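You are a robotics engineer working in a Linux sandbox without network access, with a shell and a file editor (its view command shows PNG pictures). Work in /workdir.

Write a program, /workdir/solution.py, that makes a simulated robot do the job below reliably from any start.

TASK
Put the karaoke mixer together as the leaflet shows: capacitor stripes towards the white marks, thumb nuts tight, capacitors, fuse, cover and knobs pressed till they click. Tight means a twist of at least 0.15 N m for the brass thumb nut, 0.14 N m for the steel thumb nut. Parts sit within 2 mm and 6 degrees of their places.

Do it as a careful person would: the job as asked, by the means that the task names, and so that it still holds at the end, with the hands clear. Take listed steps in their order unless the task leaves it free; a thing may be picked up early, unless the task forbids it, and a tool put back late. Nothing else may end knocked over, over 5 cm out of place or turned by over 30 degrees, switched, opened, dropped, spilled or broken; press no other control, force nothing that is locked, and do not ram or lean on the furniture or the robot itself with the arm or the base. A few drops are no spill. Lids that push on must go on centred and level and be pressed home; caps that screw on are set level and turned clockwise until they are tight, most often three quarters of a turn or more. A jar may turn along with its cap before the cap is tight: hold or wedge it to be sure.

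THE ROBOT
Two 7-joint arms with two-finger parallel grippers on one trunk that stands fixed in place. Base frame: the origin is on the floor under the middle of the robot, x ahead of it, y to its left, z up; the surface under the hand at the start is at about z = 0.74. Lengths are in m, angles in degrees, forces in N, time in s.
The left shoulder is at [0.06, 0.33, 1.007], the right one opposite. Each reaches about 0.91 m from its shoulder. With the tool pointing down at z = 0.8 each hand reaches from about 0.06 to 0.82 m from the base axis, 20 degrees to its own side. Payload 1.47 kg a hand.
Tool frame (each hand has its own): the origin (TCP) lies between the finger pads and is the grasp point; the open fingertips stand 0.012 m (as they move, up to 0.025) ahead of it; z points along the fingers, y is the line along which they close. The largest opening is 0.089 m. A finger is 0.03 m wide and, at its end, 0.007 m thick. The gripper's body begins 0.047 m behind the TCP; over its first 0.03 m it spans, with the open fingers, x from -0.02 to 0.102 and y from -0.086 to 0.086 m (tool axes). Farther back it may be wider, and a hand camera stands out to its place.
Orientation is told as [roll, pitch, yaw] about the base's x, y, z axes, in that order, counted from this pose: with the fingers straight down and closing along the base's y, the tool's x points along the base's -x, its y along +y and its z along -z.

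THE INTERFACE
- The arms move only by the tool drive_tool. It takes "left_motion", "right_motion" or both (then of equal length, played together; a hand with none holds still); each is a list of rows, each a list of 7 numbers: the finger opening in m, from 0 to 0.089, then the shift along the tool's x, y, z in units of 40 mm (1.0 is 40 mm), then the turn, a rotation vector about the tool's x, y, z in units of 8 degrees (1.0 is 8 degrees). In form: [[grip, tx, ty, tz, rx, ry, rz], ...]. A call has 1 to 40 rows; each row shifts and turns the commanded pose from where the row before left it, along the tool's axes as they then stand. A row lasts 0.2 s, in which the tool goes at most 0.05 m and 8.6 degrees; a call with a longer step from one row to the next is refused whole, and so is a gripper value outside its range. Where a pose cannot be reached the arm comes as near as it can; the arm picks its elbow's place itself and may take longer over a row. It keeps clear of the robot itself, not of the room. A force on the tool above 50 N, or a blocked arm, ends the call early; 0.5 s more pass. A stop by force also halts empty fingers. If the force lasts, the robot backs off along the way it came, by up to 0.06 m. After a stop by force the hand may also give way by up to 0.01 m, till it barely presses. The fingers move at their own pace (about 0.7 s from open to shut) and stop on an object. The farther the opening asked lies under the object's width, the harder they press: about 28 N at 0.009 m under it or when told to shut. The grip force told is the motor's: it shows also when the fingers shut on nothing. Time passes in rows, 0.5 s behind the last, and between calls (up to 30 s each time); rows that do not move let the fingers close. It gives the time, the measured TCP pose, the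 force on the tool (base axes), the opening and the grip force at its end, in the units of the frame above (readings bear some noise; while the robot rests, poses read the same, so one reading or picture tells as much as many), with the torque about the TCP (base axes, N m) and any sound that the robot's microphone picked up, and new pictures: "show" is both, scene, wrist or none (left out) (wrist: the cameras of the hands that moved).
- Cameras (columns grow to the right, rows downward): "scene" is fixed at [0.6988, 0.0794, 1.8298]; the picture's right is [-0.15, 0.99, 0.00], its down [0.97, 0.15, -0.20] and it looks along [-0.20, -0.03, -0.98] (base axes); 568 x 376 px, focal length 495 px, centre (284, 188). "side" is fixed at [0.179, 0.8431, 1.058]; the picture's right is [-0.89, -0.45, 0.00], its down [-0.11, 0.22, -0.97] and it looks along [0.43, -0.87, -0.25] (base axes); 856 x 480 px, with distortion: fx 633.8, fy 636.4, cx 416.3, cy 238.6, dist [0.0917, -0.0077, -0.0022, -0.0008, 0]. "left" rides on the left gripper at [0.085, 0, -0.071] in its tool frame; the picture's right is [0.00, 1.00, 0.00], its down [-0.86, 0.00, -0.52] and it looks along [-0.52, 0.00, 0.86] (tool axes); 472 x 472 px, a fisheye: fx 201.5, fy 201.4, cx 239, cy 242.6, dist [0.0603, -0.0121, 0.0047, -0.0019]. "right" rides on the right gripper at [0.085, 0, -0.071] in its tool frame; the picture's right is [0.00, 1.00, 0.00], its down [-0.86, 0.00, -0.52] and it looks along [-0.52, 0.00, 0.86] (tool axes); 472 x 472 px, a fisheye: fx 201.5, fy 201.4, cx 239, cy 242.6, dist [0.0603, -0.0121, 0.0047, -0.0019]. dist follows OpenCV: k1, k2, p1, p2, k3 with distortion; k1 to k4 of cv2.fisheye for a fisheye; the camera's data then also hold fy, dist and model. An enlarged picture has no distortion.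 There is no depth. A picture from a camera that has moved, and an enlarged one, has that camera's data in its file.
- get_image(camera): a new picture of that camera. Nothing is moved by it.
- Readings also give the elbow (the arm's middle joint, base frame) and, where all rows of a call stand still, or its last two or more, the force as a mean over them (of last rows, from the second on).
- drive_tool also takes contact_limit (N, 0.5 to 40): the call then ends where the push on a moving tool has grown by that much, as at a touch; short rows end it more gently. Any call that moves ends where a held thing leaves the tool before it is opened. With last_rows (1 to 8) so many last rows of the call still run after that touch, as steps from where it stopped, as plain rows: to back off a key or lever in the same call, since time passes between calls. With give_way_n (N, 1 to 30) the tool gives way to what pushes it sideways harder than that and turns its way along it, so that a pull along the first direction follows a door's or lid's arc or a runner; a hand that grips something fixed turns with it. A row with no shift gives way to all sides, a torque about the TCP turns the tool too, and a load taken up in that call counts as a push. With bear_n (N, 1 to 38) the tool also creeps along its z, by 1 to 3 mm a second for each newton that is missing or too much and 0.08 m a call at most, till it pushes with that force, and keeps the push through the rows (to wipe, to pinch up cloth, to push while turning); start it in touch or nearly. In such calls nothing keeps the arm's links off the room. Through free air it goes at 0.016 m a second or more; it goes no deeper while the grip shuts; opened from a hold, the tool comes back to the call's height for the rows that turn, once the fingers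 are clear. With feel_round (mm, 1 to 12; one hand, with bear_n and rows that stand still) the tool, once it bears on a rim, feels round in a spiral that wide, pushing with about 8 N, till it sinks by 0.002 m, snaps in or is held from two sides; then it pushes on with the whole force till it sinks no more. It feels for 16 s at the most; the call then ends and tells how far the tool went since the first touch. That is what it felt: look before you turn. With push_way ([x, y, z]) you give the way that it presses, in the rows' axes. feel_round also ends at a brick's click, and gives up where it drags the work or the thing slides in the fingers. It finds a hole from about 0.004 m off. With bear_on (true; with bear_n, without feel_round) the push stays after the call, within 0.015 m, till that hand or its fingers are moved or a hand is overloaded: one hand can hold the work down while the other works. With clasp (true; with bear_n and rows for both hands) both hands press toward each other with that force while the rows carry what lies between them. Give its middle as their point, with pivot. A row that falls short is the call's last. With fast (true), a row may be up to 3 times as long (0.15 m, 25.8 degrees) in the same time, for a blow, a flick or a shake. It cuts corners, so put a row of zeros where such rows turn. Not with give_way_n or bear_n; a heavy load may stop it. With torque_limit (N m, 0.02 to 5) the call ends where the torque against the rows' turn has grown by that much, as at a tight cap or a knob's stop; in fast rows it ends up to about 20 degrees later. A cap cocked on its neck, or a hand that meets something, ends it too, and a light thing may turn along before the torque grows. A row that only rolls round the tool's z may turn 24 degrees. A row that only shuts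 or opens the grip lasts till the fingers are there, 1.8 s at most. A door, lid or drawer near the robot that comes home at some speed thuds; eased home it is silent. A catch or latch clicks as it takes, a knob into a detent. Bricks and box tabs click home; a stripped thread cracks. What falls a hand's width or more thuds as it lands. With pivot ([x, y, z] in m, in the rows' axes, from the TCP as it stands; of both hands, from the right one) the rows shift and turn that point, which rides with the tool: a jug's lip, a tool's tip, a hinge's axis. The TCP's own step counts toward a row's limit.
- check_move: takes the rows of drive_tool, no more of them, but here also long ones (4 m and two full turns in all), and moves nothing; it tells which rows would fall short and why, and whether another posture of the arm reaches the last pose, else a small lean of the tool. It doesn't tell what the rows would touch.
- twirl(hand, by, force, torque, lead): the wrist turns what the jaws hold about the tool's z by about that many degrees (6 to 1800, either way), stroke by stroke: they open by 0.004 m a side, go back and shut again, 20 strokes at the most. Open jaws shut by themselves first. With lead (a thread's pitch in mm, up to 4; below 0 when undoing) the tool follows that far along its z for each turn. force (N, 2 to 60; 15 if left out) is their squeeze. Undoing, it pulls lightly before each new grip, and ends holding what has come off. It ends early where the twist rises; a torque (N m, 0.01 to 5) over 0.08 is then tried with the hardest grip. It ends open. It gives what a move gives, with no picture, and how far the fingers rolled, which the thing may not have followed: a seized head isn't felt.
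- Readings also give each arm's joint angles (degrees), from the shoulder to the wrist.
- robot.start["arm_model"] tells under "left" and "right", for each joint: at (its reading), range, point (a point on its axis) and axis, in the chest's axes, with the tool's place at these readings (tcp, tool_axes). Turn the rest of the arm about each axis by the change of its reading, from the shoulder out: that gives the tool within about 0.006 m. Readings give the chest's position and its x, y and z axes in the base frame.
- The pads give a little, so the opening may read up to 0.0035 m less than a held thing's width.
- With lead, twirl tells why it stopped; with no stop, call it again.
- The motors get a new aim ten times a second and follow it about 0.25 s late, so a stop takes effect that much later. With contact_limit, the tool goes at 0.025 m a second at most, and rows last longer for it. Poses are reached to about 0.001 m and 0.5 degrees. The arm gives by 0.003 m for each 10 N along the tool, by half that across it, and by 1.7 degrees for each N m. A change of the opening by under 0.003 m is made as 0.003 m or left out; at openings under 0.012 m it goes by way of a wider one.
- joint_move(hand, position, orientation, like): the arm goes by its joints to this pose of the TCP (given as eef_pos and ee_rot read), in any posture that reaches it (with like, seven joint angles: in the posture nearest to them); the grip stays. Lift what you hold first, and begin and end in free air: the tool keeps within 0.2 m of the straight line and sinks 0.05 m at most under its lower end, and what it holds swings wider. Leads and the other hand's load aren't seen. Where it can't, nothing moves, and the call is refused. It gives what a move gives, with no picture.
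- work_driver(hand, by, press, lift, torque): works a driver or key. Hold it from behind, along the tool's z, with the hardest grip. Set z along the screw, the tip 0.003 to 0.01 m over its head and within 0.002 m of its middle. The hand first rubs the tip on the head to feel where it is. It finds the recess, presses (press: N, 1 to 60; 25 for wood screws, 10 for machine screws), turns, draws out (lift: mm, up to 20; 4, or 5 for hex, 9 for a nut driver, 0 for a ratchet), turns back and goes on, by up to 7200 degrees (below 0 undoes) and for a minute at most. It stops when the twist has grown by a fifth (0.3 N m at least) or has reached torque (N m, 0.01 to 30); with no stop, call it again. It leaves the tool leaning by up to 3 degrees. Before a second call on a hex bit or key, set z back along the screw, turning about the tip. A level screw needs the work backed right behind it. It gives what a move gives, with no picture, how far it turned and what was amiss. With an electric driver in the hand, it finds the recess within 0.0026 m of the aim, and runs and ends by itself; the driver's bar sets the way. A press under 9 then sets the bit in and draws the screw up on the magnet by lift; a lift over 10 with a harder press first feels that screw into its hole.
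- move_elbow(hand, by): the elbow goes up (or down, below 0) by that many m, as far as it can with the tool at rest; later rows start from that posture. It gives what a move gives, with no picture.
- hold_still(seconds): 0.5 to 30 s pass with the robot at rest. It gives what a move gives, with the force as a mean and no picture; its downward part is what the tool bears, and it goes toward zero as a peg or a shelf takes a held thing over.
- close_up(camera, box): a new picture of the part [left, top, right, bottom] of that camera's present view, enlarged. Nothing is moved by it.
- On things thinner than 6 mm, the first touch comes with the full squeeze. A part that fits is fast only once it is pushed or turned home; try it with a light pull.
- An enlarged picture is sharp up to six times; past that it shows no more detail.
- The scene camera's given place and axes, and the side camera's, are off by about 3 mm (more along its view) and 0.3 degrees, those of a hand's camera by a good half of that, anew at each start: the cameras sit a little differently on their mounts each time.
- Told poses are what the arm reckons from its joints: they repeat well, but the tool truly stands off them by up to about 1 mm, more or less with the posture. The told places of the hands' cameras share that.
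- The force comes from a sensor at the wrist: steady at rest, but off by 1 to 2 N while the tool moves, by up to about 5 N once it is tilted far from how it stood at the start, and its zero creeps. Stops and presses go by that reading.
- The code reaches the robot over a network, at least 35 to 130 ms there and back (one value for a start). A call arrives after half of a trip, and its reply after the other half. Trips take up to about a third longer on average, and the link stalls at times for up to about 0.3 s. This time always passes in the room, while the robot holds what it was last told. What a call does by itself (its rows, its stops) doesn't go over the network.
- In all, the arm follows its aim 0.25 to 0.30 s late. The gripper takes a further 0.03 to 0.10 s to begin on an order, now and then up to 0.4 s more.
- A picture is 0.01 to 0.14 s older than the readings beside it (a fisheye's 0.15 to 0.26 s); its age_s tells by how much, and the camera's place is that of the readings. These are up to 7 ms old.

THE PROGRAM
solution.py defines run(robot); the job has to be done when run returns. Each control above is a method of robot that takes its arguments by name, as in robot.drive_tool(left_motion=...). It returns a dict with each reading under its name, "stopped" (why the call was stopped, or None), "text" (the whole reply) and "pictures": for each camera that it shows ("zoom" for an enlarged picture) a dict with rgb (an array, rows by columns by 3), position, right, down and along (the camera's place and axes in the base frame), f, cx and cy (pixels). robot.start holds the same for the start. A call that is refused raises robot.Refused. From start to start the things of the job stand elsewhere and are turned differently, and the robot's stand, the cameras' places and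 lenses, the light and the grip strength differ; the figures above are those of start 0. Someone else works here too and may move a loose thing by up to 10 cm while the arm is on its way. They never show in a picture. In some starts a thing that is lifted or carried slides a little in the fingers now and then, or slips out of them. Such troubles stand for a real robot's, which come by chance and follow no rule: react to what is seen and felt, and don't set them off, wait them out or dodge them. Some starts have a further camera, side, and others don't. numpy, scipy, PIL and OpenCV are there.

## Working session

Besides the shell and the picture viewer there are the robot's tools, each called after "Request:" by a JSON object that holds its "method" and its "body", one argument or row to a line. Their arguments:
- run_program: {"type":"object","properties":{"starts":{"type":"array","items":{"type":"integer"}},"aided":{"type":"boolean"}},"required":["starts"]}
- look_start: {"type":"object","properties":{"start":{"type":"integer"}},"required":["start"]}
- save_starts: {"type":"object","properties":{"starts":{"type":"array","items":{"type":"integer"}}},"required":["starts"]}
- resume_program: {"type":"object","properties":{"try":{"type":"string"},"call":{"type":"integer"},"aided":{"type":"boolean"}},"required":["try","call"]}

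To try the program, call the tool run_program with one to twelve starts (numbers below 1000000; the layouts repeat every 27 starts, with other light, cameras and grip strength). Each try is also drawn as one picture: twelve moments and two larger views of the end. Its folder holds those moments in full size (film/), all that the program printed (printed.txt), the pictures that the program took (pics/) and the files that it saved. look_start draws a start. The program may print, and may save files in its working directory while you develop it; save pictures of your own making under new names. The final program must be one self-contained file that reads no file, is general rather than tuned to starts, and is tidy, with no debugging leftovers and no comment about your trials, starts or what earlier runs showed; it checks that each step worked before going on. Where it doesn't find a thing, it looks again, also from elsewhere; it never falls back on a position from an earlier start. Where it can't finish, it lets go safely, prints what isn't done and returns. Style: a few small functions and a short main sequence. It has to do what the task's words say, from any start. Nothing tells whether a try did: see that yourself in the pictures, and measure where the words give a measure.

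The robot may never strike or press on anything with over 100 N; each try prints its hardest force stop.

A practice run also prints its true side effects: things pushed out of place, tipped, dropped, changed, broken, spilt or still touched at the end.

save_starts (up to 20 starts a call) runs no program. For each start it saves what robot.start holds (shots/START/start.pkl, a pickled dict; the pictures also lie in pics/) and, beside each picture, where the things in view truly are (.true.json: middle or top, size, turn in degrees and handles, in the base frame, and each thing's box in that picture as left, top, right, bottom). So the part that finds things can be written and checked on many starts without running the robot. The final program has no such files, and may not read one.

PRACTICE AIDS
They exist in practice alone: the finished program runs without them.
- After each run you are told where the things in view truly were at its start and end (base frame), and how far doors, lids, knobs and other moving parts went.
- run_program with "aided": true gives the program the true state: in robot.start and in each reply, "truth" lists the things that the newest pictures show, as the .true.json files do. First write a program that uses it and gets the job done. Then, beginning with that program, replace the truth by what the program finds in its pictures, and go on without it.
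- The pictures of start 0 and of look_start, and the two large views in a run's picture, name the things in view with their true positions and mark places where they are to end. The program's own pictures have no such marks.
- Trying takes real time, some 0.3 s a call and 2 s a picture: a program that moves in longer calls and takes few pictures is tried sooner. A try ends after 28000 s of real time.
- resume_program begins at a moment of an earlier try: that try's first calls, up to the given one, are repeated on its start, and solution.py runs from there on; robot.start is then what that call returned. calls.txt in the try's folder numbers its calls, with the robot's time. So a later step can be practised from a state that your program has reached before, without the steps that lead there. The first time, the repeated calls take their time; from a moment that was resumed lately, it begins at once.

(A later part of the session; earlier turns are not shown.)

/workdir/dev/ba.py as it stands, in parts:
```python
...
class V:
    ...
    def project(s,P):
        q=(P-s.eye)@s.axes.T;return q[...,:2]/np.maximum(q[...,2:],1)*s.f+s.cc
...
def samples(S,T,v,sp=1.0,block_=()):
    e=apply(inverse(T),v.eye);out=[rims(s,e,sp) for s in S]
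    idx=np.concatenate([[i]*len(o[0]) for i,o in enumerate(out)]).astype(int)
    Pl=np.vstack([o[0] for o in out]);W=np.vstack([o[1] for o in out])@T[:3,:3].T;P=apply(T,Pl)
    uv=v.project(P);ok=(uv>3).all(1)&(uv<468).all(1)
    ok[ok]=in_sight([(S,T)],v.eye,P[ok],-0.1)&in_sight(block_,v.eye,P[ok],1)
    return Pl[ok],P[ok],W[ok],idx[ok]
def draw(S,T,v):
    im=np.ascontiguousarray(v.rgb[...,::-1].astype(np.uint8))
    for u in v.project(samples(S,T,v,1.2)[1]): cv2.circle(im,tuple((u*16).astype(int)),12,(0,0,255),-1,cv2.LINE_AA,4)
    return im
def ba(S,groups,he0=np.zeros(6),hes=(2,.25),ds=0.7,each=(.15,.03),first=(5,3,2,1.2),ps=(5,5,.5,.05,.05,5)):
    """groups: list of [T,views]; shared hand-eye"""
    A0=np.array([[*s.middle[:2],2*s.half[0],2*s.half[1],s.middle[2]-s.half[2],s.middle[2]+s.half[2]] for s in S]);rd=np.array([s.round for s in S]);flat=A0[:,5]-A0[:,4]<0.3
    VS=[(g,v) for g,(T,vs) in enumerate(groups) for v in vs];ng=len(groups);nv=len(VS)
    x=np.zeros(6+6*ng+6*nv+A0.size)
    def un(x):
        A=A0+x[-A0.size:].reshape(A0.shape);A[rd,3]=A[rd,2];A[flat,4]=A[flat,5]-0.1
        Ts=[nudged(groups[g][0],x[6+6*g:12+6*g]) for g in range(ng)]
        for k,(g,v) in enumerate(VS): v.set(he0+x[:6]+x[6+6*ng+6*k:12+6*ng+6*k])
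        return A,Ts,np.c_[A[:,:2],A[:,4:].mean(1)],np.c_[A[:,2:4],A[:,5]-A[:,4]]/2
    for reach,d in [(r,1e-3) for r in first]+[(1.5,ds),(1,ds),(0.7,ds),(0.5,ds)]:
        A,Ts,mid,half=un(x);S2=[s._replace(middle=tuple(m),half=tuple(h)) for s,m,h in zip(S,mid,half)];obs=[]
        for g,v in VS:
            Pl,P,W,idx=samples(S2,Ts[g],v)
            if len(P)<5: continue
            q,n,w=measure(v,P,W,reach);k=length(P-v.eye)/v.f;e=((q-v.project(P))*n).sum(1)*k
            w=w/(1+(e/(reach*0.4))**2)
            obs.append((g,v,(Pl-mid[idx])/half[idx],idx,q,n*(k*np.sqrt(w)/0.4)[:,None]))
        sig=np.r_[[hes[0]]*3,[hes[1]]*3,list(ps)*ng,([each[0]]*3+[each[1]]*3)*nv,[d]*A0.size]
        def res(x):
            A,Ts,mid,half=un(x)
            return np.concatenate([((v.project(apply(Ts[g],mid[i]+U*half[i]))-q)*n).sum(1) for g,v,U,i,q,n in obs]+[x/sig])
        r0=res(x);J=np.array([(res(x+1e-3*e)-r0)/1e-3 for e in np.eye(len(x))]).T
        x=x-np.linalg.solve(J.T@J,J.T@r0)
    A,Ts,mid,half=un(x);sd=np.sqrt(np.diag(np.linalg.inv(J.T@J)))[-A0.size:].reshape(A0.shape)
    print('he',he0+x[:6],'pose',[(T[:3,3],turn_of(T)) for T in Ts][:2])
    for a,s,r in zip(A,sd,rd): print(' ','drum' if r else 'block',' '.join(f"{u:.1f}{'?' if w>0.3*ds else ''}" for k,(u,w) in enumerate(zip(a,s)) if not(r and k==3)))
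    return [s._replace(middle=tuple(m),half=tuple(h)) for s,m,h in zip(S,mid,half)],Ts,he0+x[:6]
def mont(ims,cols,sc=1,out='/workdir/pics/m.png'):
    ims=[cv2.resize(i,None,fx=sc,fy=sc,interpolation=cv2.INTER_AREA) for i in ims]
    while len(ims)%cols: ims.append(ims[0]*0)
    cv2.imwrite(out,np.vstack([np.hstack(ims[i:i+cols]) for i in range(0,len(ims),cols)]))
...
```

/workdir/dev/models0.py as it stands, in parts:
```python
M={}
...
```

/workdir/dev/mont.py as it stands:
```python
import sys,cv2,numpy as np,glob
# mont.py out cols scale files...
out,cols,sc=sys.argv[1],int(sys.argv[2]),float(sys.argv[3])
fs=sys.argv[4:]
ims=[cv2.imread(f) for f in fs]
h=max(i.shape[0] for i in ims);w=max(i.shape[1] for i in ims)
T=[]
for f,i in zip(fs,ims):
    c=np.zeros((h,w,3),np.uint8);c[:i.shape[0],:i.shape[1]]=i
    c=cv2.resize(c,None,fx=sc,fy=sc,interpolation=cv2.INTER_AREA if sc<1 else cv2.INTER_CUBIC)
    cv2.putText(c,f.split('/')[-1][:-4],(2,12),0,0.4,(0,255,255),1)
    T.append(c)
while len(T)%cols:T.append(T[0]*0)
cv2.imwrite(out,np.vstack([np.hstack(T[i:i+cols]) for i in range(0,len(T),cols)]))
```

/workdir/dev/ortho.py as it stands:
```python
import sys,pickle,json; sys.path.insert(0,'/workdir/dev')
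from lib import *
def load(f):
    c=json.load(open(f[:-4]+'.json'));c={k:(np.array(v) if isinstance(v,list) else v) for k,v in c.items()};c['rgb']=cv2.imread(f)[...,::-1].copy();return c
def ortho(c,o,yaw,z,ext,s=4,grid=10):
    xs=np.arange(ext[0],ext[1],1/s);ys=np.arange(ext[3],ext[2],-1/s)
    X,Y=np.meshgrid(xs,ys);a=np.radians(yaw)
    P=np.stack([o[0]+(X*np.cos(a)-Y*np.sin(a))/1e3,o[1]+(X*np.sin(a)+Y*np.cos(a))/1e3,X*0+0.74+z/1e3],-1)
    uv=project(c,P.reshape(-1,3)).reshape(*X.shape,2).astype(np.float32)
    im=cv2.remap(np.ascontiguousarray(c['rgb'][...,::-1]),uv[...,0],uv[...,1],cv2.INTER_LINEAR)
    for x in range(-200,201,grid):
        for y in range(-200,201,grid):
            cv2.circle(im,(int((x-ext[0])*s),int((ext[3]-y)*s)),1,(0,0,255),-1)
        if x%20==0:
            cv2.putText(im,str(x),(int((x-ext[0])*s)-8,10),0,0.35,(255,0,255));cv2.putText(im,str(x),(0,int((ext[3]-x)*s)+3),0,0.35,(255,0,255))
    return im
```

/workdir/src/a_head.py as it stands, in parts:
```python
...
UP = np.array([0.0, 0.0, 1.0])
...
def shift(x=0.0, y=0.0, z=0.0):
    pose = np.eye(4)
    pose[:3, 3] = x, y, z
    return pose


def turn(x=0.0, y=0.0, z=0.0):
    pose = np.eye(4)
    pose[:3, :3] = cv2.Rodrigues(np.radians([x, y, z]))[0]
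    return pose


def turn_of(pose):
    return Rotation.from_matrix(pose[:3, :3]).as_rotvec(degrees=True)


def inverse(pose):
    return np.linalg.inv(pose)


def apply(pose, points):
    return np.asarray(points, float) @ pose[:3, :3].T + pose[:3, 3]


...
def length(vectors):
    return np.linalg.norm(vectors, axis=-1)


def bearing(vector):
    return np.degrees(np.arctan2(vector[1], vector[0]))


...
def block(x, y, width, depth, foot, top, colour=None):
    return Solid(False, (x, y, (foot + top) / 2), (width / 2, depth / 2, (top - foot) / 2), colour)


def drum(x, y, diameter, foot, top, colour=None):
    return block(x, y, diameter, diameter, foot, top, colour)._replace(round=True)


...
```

View /workdir/pics/m.png

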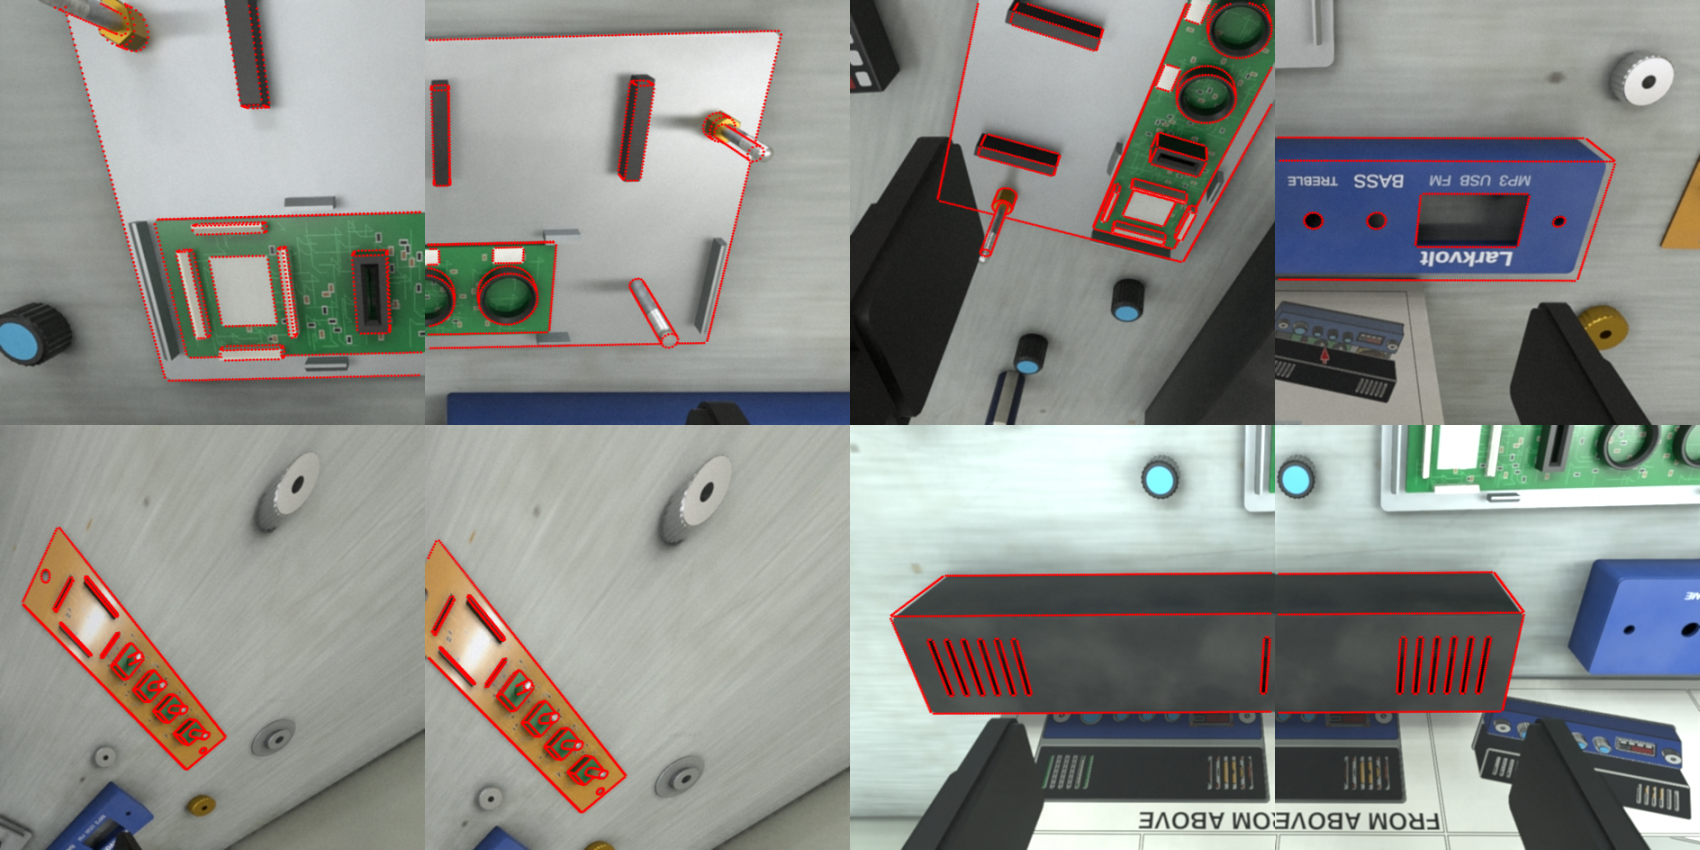

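```bash
cd /workdir; cat > dev/arm0.py <<'E'
DOWN = np.diag([-1.0, 1.0, -1.0, 1.0])
def lean_and_yaw(pose):
    back = -pose[:3, 2]
    axis = np.cross(UP, back)
    lean = axis / (length(axis) + 1e-12) * np.degrees(np.arctan2(length(axis), back[2]))
    return lean, bearing(-(turn(*-lean) @ pose)[:, 0])
def tool_pose(place, yaw, lean=(0, 0, 0)):
    return shift(*place) @ turn(*lean) @ turn(z=yaw) @ DOWN
def camera_pose(picture):
    pose = shift(*np.multiply(picture["position"], 1000))
    pose[:3, :3] = Rotation.from_matrix(np.c_[picture["right"], picture["down"], picture["along"]]).as_matrix()
    return pose
class Arm:
    def __init__(self, robot, name):
        self.robot, self.name = robot, name
        model = robot.start["arm_model"][name]
        self.shoulder = 1000 * np.add(robot.start["chest position"], model["point"][0])
        self.sense = -np.sign(np.dot(model["axis"][6], model["tool_axes"][2]))
        self.read(robot.start)
        self.grip = 89.0
        self.lens = robot.start["pictures"][name]
        self.mount = inverse(self.pose) @ camera_pose(self.lens)
    def read(self, reply):
        self.pose = shift(*np.multiply(reply[self.name + "_eef_pos"], 1000))
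        self.pose[:3, :3] = Rotation.from_euler("xyz", reply[self.name + "_ee_rot"], degrees=True).as_matrix()
        self.pose = self.pose @ DOWN
        self.width = 1000 * reply[self.name + "_gripper_width"]
        self.force = np.array(reply[self.name + "_force"])
        self.roll = 180 + self.sense * reply[self.name + "_joint angles"][6]
        self.reply=reply
        return reply
    def roll_at(self, pose):
        return (lean_and_yaw(pose)[1] - bearing(pose[:3, 3] - self.shoulder)) % 360
    def path(self, goals, step):
        poses = [self.pose]
        roll = self.roll + (self.roll_at(self.pose) - self.roll + 180) % 360 - 180
        for goal in goals:
            start = poses[-1]
            (lean, yaw), (end_lean, end_yaw) = lean_and_yaw(start), lean_and_yaw(goal)
            swing = (end_yaw - yaw + 180) % 360 - 180
            roll += swing - bearing(goal[:3, 3] - self.shoulder) + bearing(start[:3, 3] - self.shoulder)
            if not -10 < roll < 370:
                swing, roll = swing + roll % 360 - roll, roll % 360
            way = goal[:3, 3] - start[:3, 3]
            count = int(max(length(way) / step, (length(end_lean - lean) + abs(swing)) / 8.3)) + 1
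            poses += [tool_pose(start[:3, 3] + way * t, yaw + swing * t, lean + (end_lean - lean) * t)
                      for t in np.arange(1, count + 1) / count]
        steps = [inverse(a) @ b for a, b in zip(poses, poses[1:])]
        return [[*(s[:3, 3] / 40), *(turn_of(s) / 8)] for s in steps]
    def drive(self, rows, **options):
        rows = [[self.grip / 1000, *map(float, row)] for row in rows]
        for first in range(0, len(rows), 40):
            reply = self.read(self.robot.drive_tool(**{self.name + "_motion": rows[first:first + 40]}, **options))
            if reply["stopped"]:
                break
        return reply
    def move(self, *goals, step=40, rest=0, **options):
        return self.drive(self.path(goals, step) + [[0] * 6] * rest, **options)
    def picture(self, points):
        seen = apply(inverse(self.pose @ self.mount), points)
        flat = np.clip(seen[:, :2] / np.maximum(seen[:, 2:], 1), -1.2, 1.2)
        middle, half = (flat.max(0) + flat.min(0)) / 2, max(np.ptp(flat, axis=0).max() / 2, 0.15)
        corners = np.array([[middle - half, middle + half]])
        lens = self.lens
        matrix = np.array([[lens["f"], 0, lens["cx"]], [0, lens["fy"], lens["cy"]], [0, 0, 1]])
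        box = np.clip(cv2.fisheye.distortPoints(corners, matrix, np.array(lens["dist"]))[0], 0, lens["rgb"].shape[1::-1])
        return self.robot.close_up(camera=self.name, box=[int(round(v)) for v in box.ravel()])
CUBE=np.array([(x,y,z) for x in(-1,1) for y in(-1,1) for z in(-1,1)],float)
STAR=np.r_[np.eye(3),-np.eye(3)]
E
python3 - <<'E'
import pickle,numpy as np
for s in range(0,27,2):
    st=pickle.load(open(f'/workdir/shots/{s}/start.pkl','rb'))
    print(s,st['left_eef_pos'],st['left_ee_rot'],st['left_joint angles'][6],st['right_joint angles'][6],[(p['f'],p.get('model'),p['rgb'].shape[:2]) for k,p in st['pictures'].items() if k in('left','right')])
E
cat > solution.py <<'E'
import pickle,time
exec(open('/workdir/src/a_head.py').read());exec(open('/workdir/dev/arm0.py').read())
np.set_printoptions(precision=1,suppress=True)
def run(robot):
    L,R=Arm(robot,'left'),Arm(robot,'right');D=[];t0=time.time()
    def shot(a,tag,P,r):
        z=a.picture(np.array(P)+STAR*r);D.append(dict(tag=tag,cam=z['pictures']['zoom'],pose=a.pose,w=a.width,hand=a.name,truth=z['truth'],P=P))
    def go(a,P,roll,dx,h):
        yaw=roll+bearing(np.array(P)-a.shoulder)
        g=tool_pose([P[0],P[1],h],yaw)@shift(x=-dx)
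        r=a.move(g,rest=4)
        if length(a.pose[:3,3]-g[:3,3])>2: print('miss',P,roll,a.pose[:3,3]-g[:3,3],r['stopped'],a.roll)
    def orbit(a,tag,P,r,h=812,extra=()):
        rolls=[(45,85),(45,10),(135,25),(225,10),(315,25)]
        for roll,dx in rolls[::1 if a.roll<180 else -1]:
            go(a,P,roll,dx,h);shot(a,tag,P,r)
            for Q in extra: shot(a,tag,Q,r)
    def fingers(a):
        for g in(20,50,89):
            a.grip=g;a.drive([[0]*6]*6)
            for s in(-1,1): shot(a,'finger',apply(a.pose,[0,s*g/2,10]),25)
    C=shift(530,-120,740)@turn(z=-84)
    T={}
    for t in robot.start['truth']: T.setdefault(t['name'],[]).append(t)
    def at(n):
        t=min(T[n],key=lambda t:t['centre'][0]);return shift(*np.array(t['centre'])*1000)@turn(z=t['yaw'])
    C=at('mixer chassis')@shift(z=-24)
    go(R,[450,-450,0],315,0,900);fingers(R)
    for tag,n,r in (('fuse','red fuse',18),('knob','black knob',18),('sink','black heat sink',36),('cap','blue capacitor',24),('radio','radio module',32)):
        orbit(R,tag,at(n)[:3,3],r)
    orbit(R,'big',[445,-290,748],35)
    for q in ((82,33,10),(30,33,10),(-20,33,10),(-82,33,22),(-90,-33,18),(90,-33,18)):
        orbit(R,'chassis',apply(C,q),36,825)
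    orbit(R,'brass',at('brass thumb nut')[:3,3],20)
    R.move(tool_pose([380,-400,1000],-30))
    go(L,[450,350,0],45,0,900);fingers(L)
    orbit(L,'trafo',at('ring transformer')[:3,3],34)
    t=max(T['steel thumb nut'],key=lambda t:t['centre'][1]);orbit(L,'steel',np.array(t['centre'])*1000,18)
    for x in(-70,70): orbit(L,'board',apply(at('brown tone board'),[x,0,0]),50,825)
    orbit(L,'plate',apply(at('blue face plate'),[-70,0,5]),60,835)
    go(L,[640,170,0],30,0,860);shot(L,'plate',apply(at('blue face plate'),[50,0,5]),70)
    for roll in(20,70,290): go(L,at('clamp disc')[:3,3],roll,25,800);shot(L,'disc',at('clamp disc')[:3,3],24)
    pickle.dump(D,open('D.pkl','wb'));print(len(D),time.time()-t0)
E
```

```text
0 [0.4142, 0.2067, 1.018] [0.1, -0.1, -0.1] -155.4 -139.0 [(201.5, 'fisheye', (472, 472)), (201.5, 'fisheye', (472, 472))]
2 [0.4248, 0.1834, 1.0388] [0.0, 0.0, 0.0] -154.0 -138.6 [(201.5, 'fisheye', (472, 472)), (201.5, 'fisheye', (472, 472))]
4 [0.428, 0.1762, 1.037] [0.0, 0.0, 0.0] -153.6 -139.3 [(201.5, 'fisheye', (472, 472)), (201.5, 'fisheye', (472, 472))]
6 [0.4436, 0.1319, 1.0295] [-0.1, 0.0, 0.0] -149.8 -139.4 [(201.5, 'fisheye', (472, 472)), (201.5, 'fisheye', (472, 472))]
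8 [0.4881, 0.2169, 0.9912] [-0.1, -0.1, 0.1] -138.8 -141.2 [(201.5, 'fisheye', (472, 472)), (201.5, 'fisheye', (472, 472))]
10 [0.4516, 0.1023, 0.9788] [-0.1, -0.2, 0.1] -149.9 -153.4 [(201.5, 'fisheye', (472, 472)), (201.5, 'fisheye', (472, 472))]
12 [0.4529, 0.0963, 1.0094] [0.0, 0.0, 0.0] -149.5 -135.4 [(201.5, 'fisheye', (472, 472)), (201.5, 'fisheye', (472, 472))]
14 [0.3701, 0.1281, 1.0793] [0.0, 0.0, 0.0] -138.5 -140.4 [(201.5, 'fisheye', (472, 472)), (201.5, 'fisheye', (472, 472))]
16 [0.4423, 0.1362, 1.062] [0.0, 0.0, 0.0] -149.0 -140.1 [(201.5, 'fisheye', (472, 472)), (201.5, 'fisheye', (472, 472))]
18 [0.3769, 0.108, 1.0795] [-0.1, 0.0, 0.0] -138.5 -139.0 [(201.5, 'fisheye', (472, 472)), (201.5, 'fisheye', (472, 472))]
20 [0.385, 0.2569, 1.0596] [-0.1, -0.1, 0.0] -143.0 -150.6 [(201.5, 'fisheye', (472, 472)), (201.5, 'fisheye', (472, 472))]
22 [0.412, 0.2109, 1.0447] [-0.1, 0.0, 0.1] -155.6 141.5 [(201.5, 'fisheye', (472, 472)), (201.5, 'fisheye', (472, 472))]
24 [0.4306, 0.1696, 1.0508] [0.0, 0.0, 0.0] -153.2 -139.4 [(201.5, 'fisheye', (472, 472)), (201.5, 'fisheye', (472, 472))]
26 [0.4344, 0.1606, 0.9931] [0.0, 0.0, 0.0] -153.0 -139.9 [(201.5, 'fisheye', (472, 472)), (201.5, 'fisheye', (472, 472))]
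```

Request:
{"method": "run_program", "body": {
  "starts": [7],
  "aided": true
}}

```text
start 7: the program ran to its end; ended at 325 s after 209 calls; force stops 1, the hardest at 57 N; side effects: none; picture: runs/008_start7/film.png
truly, at the start (base frame, m): mixer chassis middle [0.534, -0.123, 0.764], turned -84.0 degrees; ring transformer middle [0.533, 0.329, 0.752], turned 158.0 degrees; clamp disc middle [0.746, 0.284, 0.743], turned -176.0 degrees; black heat sink middle [0.544, -0.447, 0.758], turned -33.0 degrees; brown tone board middle [0.444, 0.155, 0.754], turned -91.0 degrees; radio module middle [0.57, -0.29, 0.748], turned 64.0 degrees; blue face plate middle [0.703, 0.167, 0.753], turned 9.0 degrees; brass thumb nut middle [0.418, -0.082, 0.745], turned 129.0 degrees; blue capacitor middle [0.478, -0.311, 0.756], turned -167.0 degrees; blue capacitor middle [0.686, -0.41, 0.756], turned -28.0 degrees; red fuse middle [0.431, -0.518, 0.743], turned 81.0 degrees; steel thumb nut middle [0.413, -0.026, 0.745], turned -162.0 degrees; steel thumb nut middle [0.51, 0.192, 0.745], turned -168.0 degrees; black knob middle [0.534, -0.39, 0.748], turned -117.0 degrees; black knob middle [0.46, -0.463, 0.748], turned -179.0 degrees; black knob middle [0.58, -0.376, 0.748], turned -149.0 degrees
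truly, at the end (base frame, m): mixer chassis middle [0.534, -0.123, 0.764], turned -84.0 degrees; ring transformer middle [0.533, 0.329, 0.752], turned 158.0 degrees; clamp disc middle [0.746, 0.284, 0.743], turned -176.0 degrees; black heat sink middle [0.544, -0.447, 0.758], turned -33.0 degrees; brown tone board middle [0.444, 0.155, 0.754], turned -91.0 degrees; radio module middle [0.57, -0.29, 0.748], turned 64.0 degrees; blue face plate middle [0.703, 0.167, 0.753], turned 9.0 degrees; brass thumb nut middle [0.418, -0.082, 0.745], turned 129.0 degrees; blue capacitor middle [0.478, -0.311, 0.756], turned -167.0 degrees; blue capacitor middle [0.686, -0.41, 0.756], turned -28.0 degrees; red fuse middle [0.431, -0.518, 0.743], turned 81.0 degrees; steel thumb nut middle [0.413, -0.026, 0.745], turned -162.0 degrees; steel thumb nut middle [0.51, 0.192, 0.745], turned -168.0 degrees; black knob middle [0.534, -0.39, 0.748], turned -117.0 degrees; black knob middle [0.46, -0.463, 0.748], turned -179.0 degrees; black knob middle [0.58, -0.376, 0.748], turned -149.0 degrees
miss [418. -82. 745.] 45 [-1.6 -6.5  0.3] None 4.800000000000011
miss [746. 284. 743.] 290 [ -7.4 -15.   -4.3] stopped in row 15 (left hand): the force on the tool passed its limit at 57 N (the readings are from after the stop); the commanded pose is now the measured one 169.2
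106 341.5577564239502
```

```bash
cd /workdir; cp runs/008_start7/D.pkl dev/D8.pkl; cat > dev/ba2.py <<'E'
from ba import *
D=pickle.load(open('/workdir/dev/D8.pkl','rb'));ims=[]
vs=lambda t:[V(d['cam']) for d in D if d['tag']==t]
M['chassis'][0]=block(0,0,234,128,0,2.5);M['chassis'][9]=block(41,33,10,23,6,16);M['chassis'][17]=drum(-81,33,6,3,46)
M['chassis'][10:13]=[block(x,-33,6,34,3,11) for x in(-70,0,70)]
v=vs('chassis');S,T,he=ba(M['chassis'],[[shift(534,-123,740)@turn(z=-84),v]],first=(3,2,1.2));ims+=[draw(S,T[0],v[i]) for i in(0,2,6,8,11,16,18,22)]
mont(ims,4,0.95)
E
cd dev; time python3 ba2.py; cd ..; python3 dev/mont.py pics/m2.png 2 1 $(ls runs/008_start7/film/* | tail -1) shots/7/pics/000_side.png
```

```text
he [ 0.22 -2.26  0.88 -0.08  0.12  0.16] pose [(array([ 533.52, -122.86,  740.23]), array([ -0.02,   0.09, -83.98]))]
  block -0.3 -0.2 233.7 127.6 0.3 2.6
  block 30.3 32.9 152.3 43.0 4.6 5.4
  block -26.4 16.0 12.2 6.9 6.5? 6.6
  block 7.9 16.0 12.4 6.9 6.4? 6.5
  block 82.4 32.9 18.2 21.3 6.7? 6.8
  drum -25.8 33.0 23.8 5.2? 12.2
  drum 8.3 32.9 24.1 5.8 12.4
  drum -26.2 32.9 19.1 11.6? 11.7
  drum 7.9 32.9 18.9 11.8? 11.9
  block 41.3 32.9 9.8 22.9 5.1? 16.2
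  block -70.5 -33.1 5.9 35.8 3.4 12.1
  block -0.2? -32.5? 6.1? 34.2? 2.6? 11.0?
  block 69.8 -33.1 5.9 35.8 3.2 12.1
  drum -101.2 -33.1 9.0 3.2? 10.8?
  drum 100.5 -33.0 8.9 2.8? 11.0?
  drum -100.3 -33.3 4.4 10.0? 37.5?
  drum 100.8 -33.0 4.8 10.0? 36.5?
  drum -81.5 33.0 5.8 3.3? 44.2?
  block 68.2 33.1 1.7 26.7 4.9? 10.6
  block 97.1 32.9 2.6 26.6 7.1? 11.3
  block 82.1 14.3 19.8 2.2 6.7 11.6
  block 82.4 51.6 19.9 2.5 6.6? 11.2
real	0m7.011s
user	0m7.419s
sys	0m0.573s
```

View /workdir/pics/m.png

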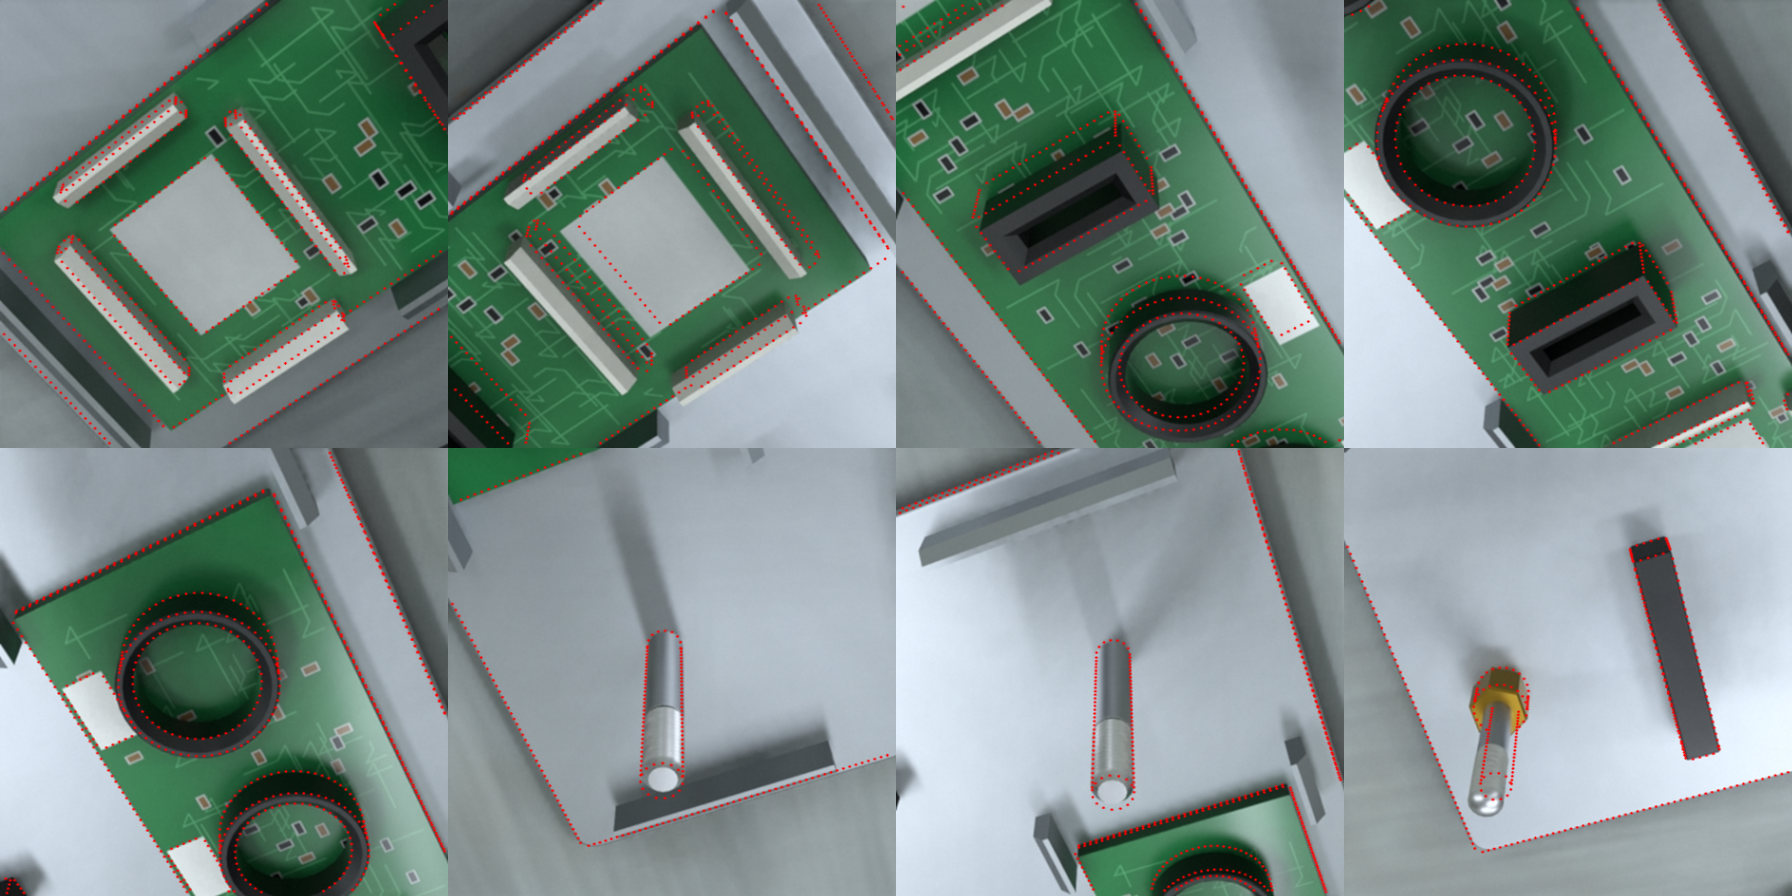

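View /workdir/pics/m2.png

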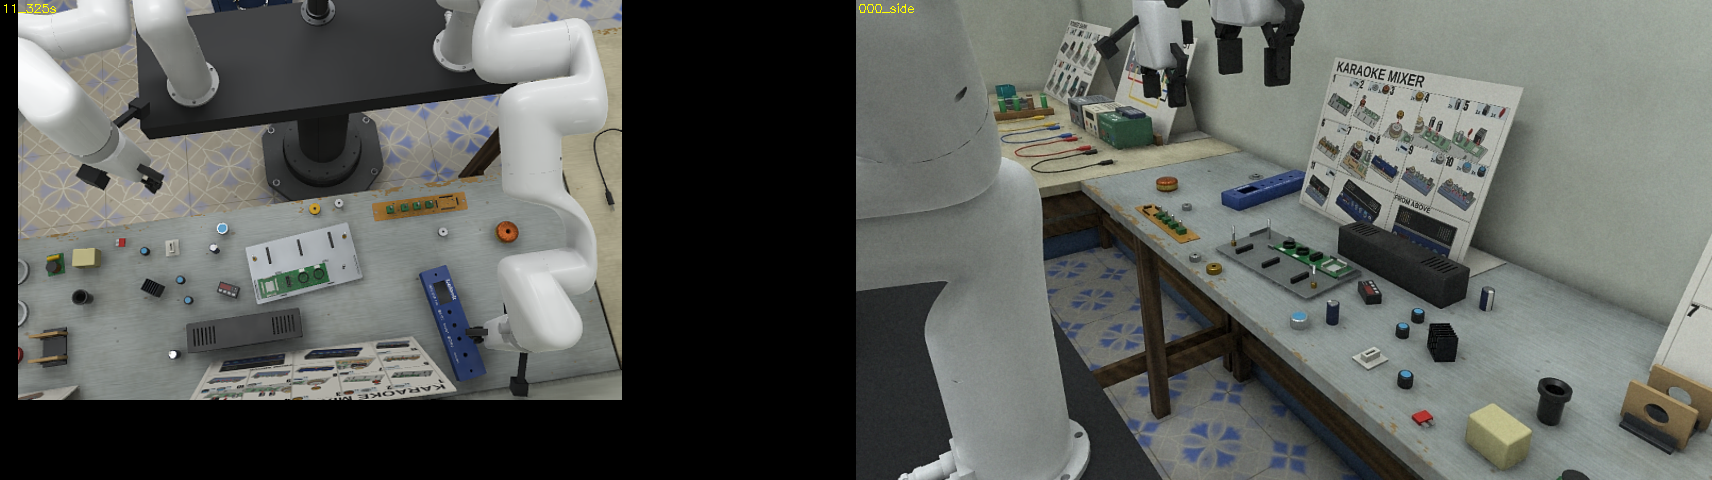

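```bash
cd /workdir/dev; python3 - <<'E'
s=open('ba.py').read()
s=s.replace("def ba(","""def field(v,sig):
    im=cv2.GaussianBlur(v.rgb,(0,0),max(sig*0.7,0.7));gx=cv2.Sobel(im,-1,1,0)/8;gy=cv2.Sobel(im,-1,0,1)/8
    J=cv2.GaussianBlur(np.dstack([(gx*gx-gy*gy).sum(2),2*(gx*gy).sum(2),(gx*gx+gy*gy).sum(2)]),(0,0),max(sig*0.5,0.5))
    m=np.sqrt(J[...,2:]);return J[...,:2]/(m*(m+12/(1+sig*.5))+1e-6)
def preshift(S,T,v,rad=5):
    _,P,W,_=samples(S,T,v)
    if len(P)<5: return np.zeros(3)
    uv=v.project(P);t=v.project(P+0.1*W)-uv;t/=length(t)[:,None];o=-np.c_[t[:,0]**2-t[:,1]**2,2*t[:,0]*t[:,1]]
    k=v.f/np.median((P-v.eye)@v.axes[2]);F=field(v,0.3*k);g=np.arange(-rad,rad+.1,0.33);G=np.array([(a,b) for a in g for b in g])
    sc=(cv2.remap(F,(uv[None]+G[:,None]*k).astype(np.float32),None,cv2.INTER_LINEAR)*o).sum((1,2))
    return -np.r_[G[sc.argmax()],0]
def ba(""",1).replace("first=(5,3,2,1.2)","first=(1.5,1.2,1.2),rad=5").replace("    for reach,d in","""    un(x)
    for k,(g,v) in enumerate(VS): x[6+6*ng+6*k:9+6*ng+6*k]=preshift(S,groups[g][0],v,rad)
    for reach,d in""").replace("[(1.5,ds),(1,ds),(0.7,ds),(0.5,ds)]","[(1.5,ds),(1.2,ds),(1,ds),(1,ds),(0.7,ds),(0.7,ds),(0.5,ds),(0.5,ds)]").replace("print('he',","print('view sd',x[6+6*ng:6+6*ng+6*nv].reshape(-1,6).std(0)[:3],'he',")
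open('ba.py','w').write(s)
E
cat > ba2.py <<'E'
from ba import *
D=pickle.load(open('/workdir/dev/D8.pkl','rb'));ims=[]
vs=lambda t:[V(d['cam']) for d in D if d['tag']==t]
C=[block(0,0,234,128,0,3),block(30,33,152,43,3,6,'green'),
 block(-26,16,12.4,7,6,6.1,'white'),block(8,16,12.4,7,6,6.1,'white'),block(82,33,18,21.5,6,6.1,'white'),
 drum(-26,33,24,6,13,'black'),drum(8,33,24,6,13,'black'),drum(-26,33,21.5,13,13.1),drum(8,33,21.5,13,13.1),
 block(41,33,10,23,6,17,'black'),block(41,33,4.5,18.5,17,17.1,'black'),
 block(-70,-33,6,36,3,12,'black'),block(0,-33,6,36,3,12,'black'),block(70,-33,6,36,3,12,'black'),
 drum(-100,-33,8.5,3,12,'brass'),drum(100,-33,8.5,3,12,'brass'),drum(-100,-33,5,12,40),drum(100,-33,5,12,40),drum(-81,33,6,3,44),drum(-81,33,4,44.9,45),
 block(67.5,33,2,26.5,6,11,'white'),block(96.5,33,2,26.5,6,11,'white'),block(82,14.5,20,2,6,11,'white'),block(82,51.5,20,2,6,11,'white')]
v=vs('chassis');S,T,he=ba(C,[[shift(534,-123,740)@turn(z=-84),v]],each=(.2,.03));ims+=[draw(S,T[0],v[i]) for i in(2,6,8,11,16,18,22,27)]
mont(ims,4,0.95)
E
python3 ba2.py
```

```text
view sd [0.13 0.13 0.12] he [ 0.44 -2.58  1.55 -0.05  0.06  0.17] pose [(array([ 533.36, -122.42,  740.19]), array([ -0.03,   0.01, -83.99]))]
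  block 0.1 -0.1 233.4 127.4 0.6? 2.2
  block 29.9 33.0 151.0 42.8 4.2 5.3
  block -26.2 16.1 12.2 6.9 6.2? 6.3
  block 7.9 16.1 12.2 6.9 6.2? 6.3
  block 82.1 33.0 18.1 21.2 6.3? 6.4
  drum -26.1 32.9 23.8 6.2 13.5
  drum 7.9 32.9 23.8 6.2 13.5
  drum -26.2 33.0 21.7 13.2? 13.3
  drum 7.9 33.0 22.0 14.3? 14.4
  block 41.0 33.0 9.9 22.7 6.4 16.4
  block 41.0 33.0 5.3 18.1 16.4? 16.5
  block -70.0 -33.0 5.9 35.8 3.0 11.7
  block -0.1? -33.0? 6.0? 36.0? 2.7? 12.0?
  block 70.1 -33.0 5.9 35.8 2.8 11.7
  drum -100.8 -32.9 9.0 2.9? 11.7?
  drum 101.1 -33.0 9.0 2.9? 11.8?
  drum -100.9 -33.0 4.8 12.1? 39.2?
  drum 101.1 -32.9 4.8 12.1? 40.8?
  drum -81.0 33.0 6.0 3.1? 41.9
  drum -81.0 33.0 4.0 43.3? 43.4
  block 67.2 33.0 2.6 26.4 6.3 12.2
  block 96.7 33.0 2.3 26.3 6.4 10.9
  block 82.1 14.3 20.4 2.4 6.4 11.0
  block 82.1 51.7 20.3 2.6 6.2 10.9
```

View /workdir/pics/m.png

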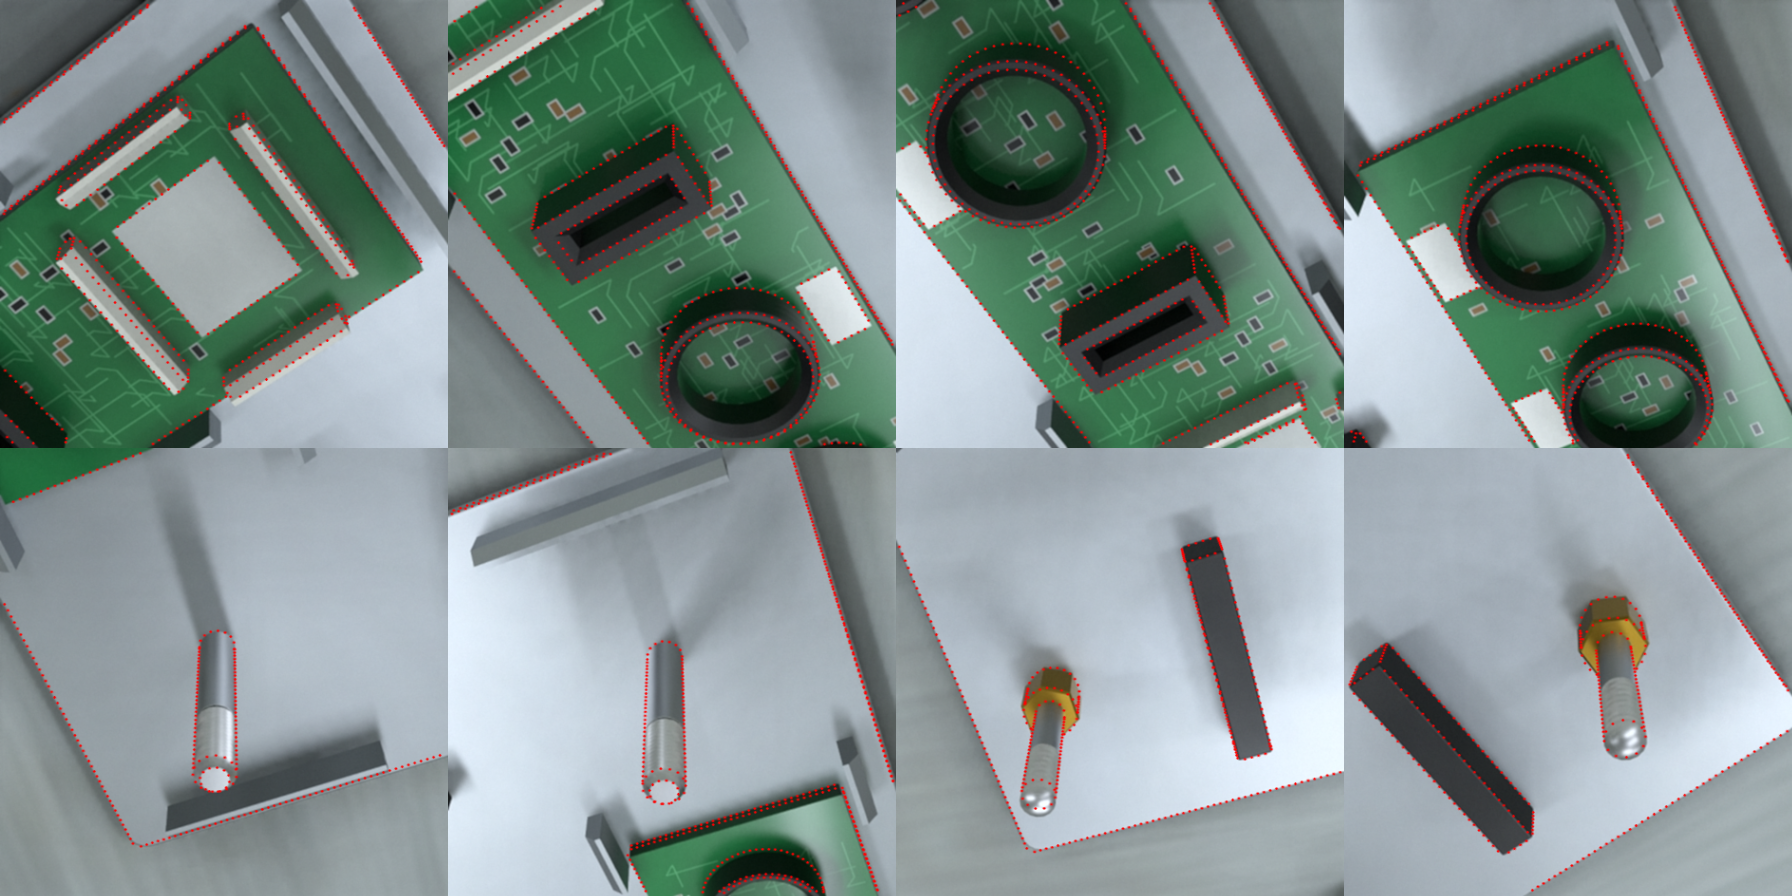

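```bash
cd /workdir/dev; cat > ba3.py <<'E'
from ba import *
D=pickle.load(open('/workdir/dev/D8.pkl','rb'));ims=[]
vs=lambda t:[V(d['cam']) for d in D if d['tag']==t]
heR=np.array([0.44,-2.58,1.55,-0.05,0.06,0.17])
def go(tag,T,he,hes,show,**k):
    print(tag);v=vs(tag);S,T,h=ba(M[tag],[[T,v]],he,hes,**k);ims.extend(draw(S,T[0],v[i]) for i in show);return h
P=lambda x,y,a:shift(x,y,740)@turn(z=a)
s=(.1,.02)
go('fuse',P(431,-518,81)@shift(z=2.75)@turn(y=90)@shift(z=-10),heR,s,(1,3))
go('knob',P(460,-463,0),heR,s,(1,))
go('sink',P(544,-447,-33),heR,s,(1,))
go('cap',P(478,-311,-167),heR,s,(2,))
go('radio',P(570,-290,64),heR,s,(1,))
go('big',P(438,-287,0),heR,s,(1,),rad=14)
go('brass',P(418,-82,0),heR,s,(1,))
M['board']=[block(0,0,214,42,0,2,'tan')]+[drum(x,0,6,2,2.1) for x in(-101,101)]+[block(x,0,15.5,15.5,2,13,'green') for x in(-20,8,36,69)]+[drum(x,0,6,13,28) for x in(-20,8,36,69)]+[block(-62,y,31,2,2,7,'black') for y in(-13.7,13.7)]+[block(x,0,2,18,2,7,'black') for x in(-85.7,-38.3)]
heL=go('board',P(444,155,-91),np.zeros(6),(2,.2),(1,7))
go('trafo',P(533,329,0),heL,s,(1,))
go('steel',P(510,192,0),heL,s,(1,))
go('disc',P(746,284,0),heL,s,(0,))
M['plate']=[block(0,0,230,58,0,27,'blue'),block(-62,0,46.5,26.5,27,27.1)]+[drum(x,0,8.5,27,27.1) for x in(-20,8,36,69)]+[drum(x,0,5.8,27,27.1) for x in(-101,101)]
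go('plate',P(703,167,9),heL,s,(1,))
mont(ims,5,0.75)
E
python3 ba3.py | cut -c1-150
```

```text
fuse
view sd [0.06 0.12 0.01] he [ 0.45 -2.42  1.55 -0.07  0.06  0.17] pose [(array([ 429.51, -527.1 ,  740.79]), array([-63.12,  73.01,  63.12]))]
  block 1.6? -0.0? 5.2? 18.7 7.1? 19.8?
  block 1.1? -4.6? 0.1 5.2 0.0? 7.0?
  block 1.1? 4.6? 0.1 5.2 0.1? 7.0?
knob
view sd [0.06 0.09 0.04] he [ 0.4  -2.45  1.53 -0.06  0.06  0.17] pose [(array([ 459.78, -462.5 ,  737.89]), array([ 0.,  0., -0.]))]
  drum 0.0? 0.0? 17.7 -0.6? 13.1?
  drum -0.0? 0.0? 12.0 14.6? 14.7?
sink
view sd [0.08 0.13 0.06] he [ 0.41 -2.37  1.53 -0.08  0.06  0.18] pose [(array([ 543.66, -445.95,  736.95]), array([  0.01,   0.01, -32.85]))]
  block 0.0? 0.0? 26.2 34.1 0.9? 1.0?
  block -0.0? -16.0? 25.7 1.7 0.6? 35.8
  block 0.0? -10.7? 25.7 1.7 3.3? 35.9
  block -0.0? -5.3? 25.7 1.8 3.1? 35.9
  block -0.0? 0.0? 25.7 1.8 3.3? 35.9
  block -0.0? 5.3? 25.7 1.8 3.1? 35.9
  block -0.0? 10.7? 25.7 1.8 3.2? 35.9
  block 0.0? 16.0? 25.7 1.8 0.6? 35.8
cap
view sd [0.06 0.11 0.02] he [ 0.43 -2.48  1.52 -0.06  0.06  0.17] pose [(array([ 477.56, -309.99,  737.97]), array([   0.,   -0., -167.]))]
  drum 0.0? -0.0? 17.9 -0.9? 29.8?
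  drum 0.0? -0.0? 13.9 30.5? 30.6?
radio
view sd [0.05 0.08 0.04] he [ 0.4  -2.42  1.53 -0.07  0.06  0.17] pose [(array([ 569.11, -289.03,  737.41]), array([ 0.  , -0.  , 63.97]))]
  block -0.0? -0.3? 43.2 23.5 -0.3? 16.0?
  block -6.9? 3.3? 23.7 9.7 16.4? 16.5?
  block 13.1? 3.8? 11.5 5.5 16.4? 16.5?
  block -14.6? -6.3? 6.6 4.6 16.4? 16.5?
  block -4.8? -6.3? 6.6 4.7 16.4? 16.5?
  block 4.9? -6.3? 6.6 4.7 16.4? 16.5?
  block 14.7? -6.3? 6.6 4.7 16.4? 16.5?
big
view sd [0.03 0.13 0.02] he [ 0.45 -2.43  1.53 -0.07  0.06  0.17] pose [(array([ 434.26, -289.37,  737.8 ]), array([-0.  ,  0.01,  0.  ]))]
  drum -0.0? -0.0? 23.2 -3.1? 15.0?
  drum -0.0? -0.0? 19.8 15.0? 15.1?
brass
view sd [0.12 0.04 0.03] he [ 0.48 -2.41  1.57 -0.07  0.06  0.17] pose [(array([417.25, -81.26, 738.17]), array([-0.,  0.,  0.]))]
  drum -0.0? 0.0? 24.3 -1.9? 10.0?
  drum 0.0? 0.0? 6.6 9.6? 9.7?
board
view sd [0.04 0.03 0.07] he [ 1.98 -0.65 -1.06  0.16 -0.36  0.11] pose [(array([443.84, 155.09, 739.97]), array([  0.06,  -0.03, -90.56]))]
  block 0.0 -0.0 213.8 41.9 1.6 2.1
  drum -101.0 -0.0 6.0 1.9? 2.0
  drum 100.9 -0.0 6.0 1.9? 2.0?
  block -20.0 0.0 15.5 15.7 2.2 12.9
  block 8.1? -0.0 15.6 15.8 2.4? 13.0?
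  block 36.0 0.0 15.5 15.7 2.4 13.0
  block 69.0 0.0 15.7 15.7 2.3? 12.9
  drum -20.0 0.0 6.0 12.9? 27.6?
  drum 8.1? 0.0 6.0 13.1? 27.8?
  drum 36.0 0.0 6.0 12.9? 27.7
  drum 69.0 0.1 6.0 12.7? 27.7
  block -62.0 -13.8 31.5 2.6 2.2 6.5
  block -62.0 13.8 31.5 2.6 2.1 6.5
  block -85.8 -0.0 2.5 17.5 1.9? 6.7
  block -38.3 0.0 2.6 17.5 2.0? 6.8
trafo
view sd [0.06 0.12 0.16] he [ 1.94 -0.7  -1.06  0.17 -0.36  0.11] pose [(array([532.74, 329.73, 740.61]), array([-0.,  0., -0.]))]
  drum 0.0? 0.0? 47.9 4.6? 19.3?
  drum -0.0? -0.0? 11.9 23.2? 23.3?
  drum 0.0? 0.0? 7.0? 21.9? 22.0?
steel
view sd [0.05 0.07 0.01] he [ 1.93 -0.67 -1.07  0.16 -0.36  0.1 ] pose [(array([510.51, 192.23, 740.08]), array([ 0., -0.,  0.]))]
  drum 0.0? 0.0? 19.2 -0.5? 11.0?
  drum 0.0? -0.0? 5.7 11.0? 11.1?
disc
view sd [0.61 0.29 0.15] he [ 1.43 -0.94 -1.17  0.18 -0.42  0.11] pose [(array([745.54, 282.65, 740.82]), array([ 0.  , -0.02,  0.  ]))]
  drum -0.1? -0.1? 35.1 0.2? 2.5?
  drum -0.1? 0.0? 17.5 2.3? 7.3?
  drum 0.1? 0.0? 7.0 7.4? 7.5?
plate
view sd [0.07 0.13 0.17] he [ 1.92 -0.6  -1.04  0.16 -0.36  0.1 ] pose [(array([703.28, 167.59, 739.8 ]), array([0.04, 0.03, 8.54]))]
  block 0.2? -0.0? 230.0? 57.4 -0.8? 26.8?
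  block -62.1? 0.0? 46.9 26.9 27.1? 27.2?
  drum -20.2? 0.0? 8.9 27.1? 27.2?
  drum 8.0? -0.0? 8.9 27.0? 27.1?
  drum 36.0? -0.0? 8.8 27.0? 27.1?
  drum 69.0? -0.0? 8.8 27.1? 27.2?
  drum -101.0? 0.0? 5.7 27.2? 27.3?
  drum 101.1? -0.0? 5.6? 27.1? 27.2?
```

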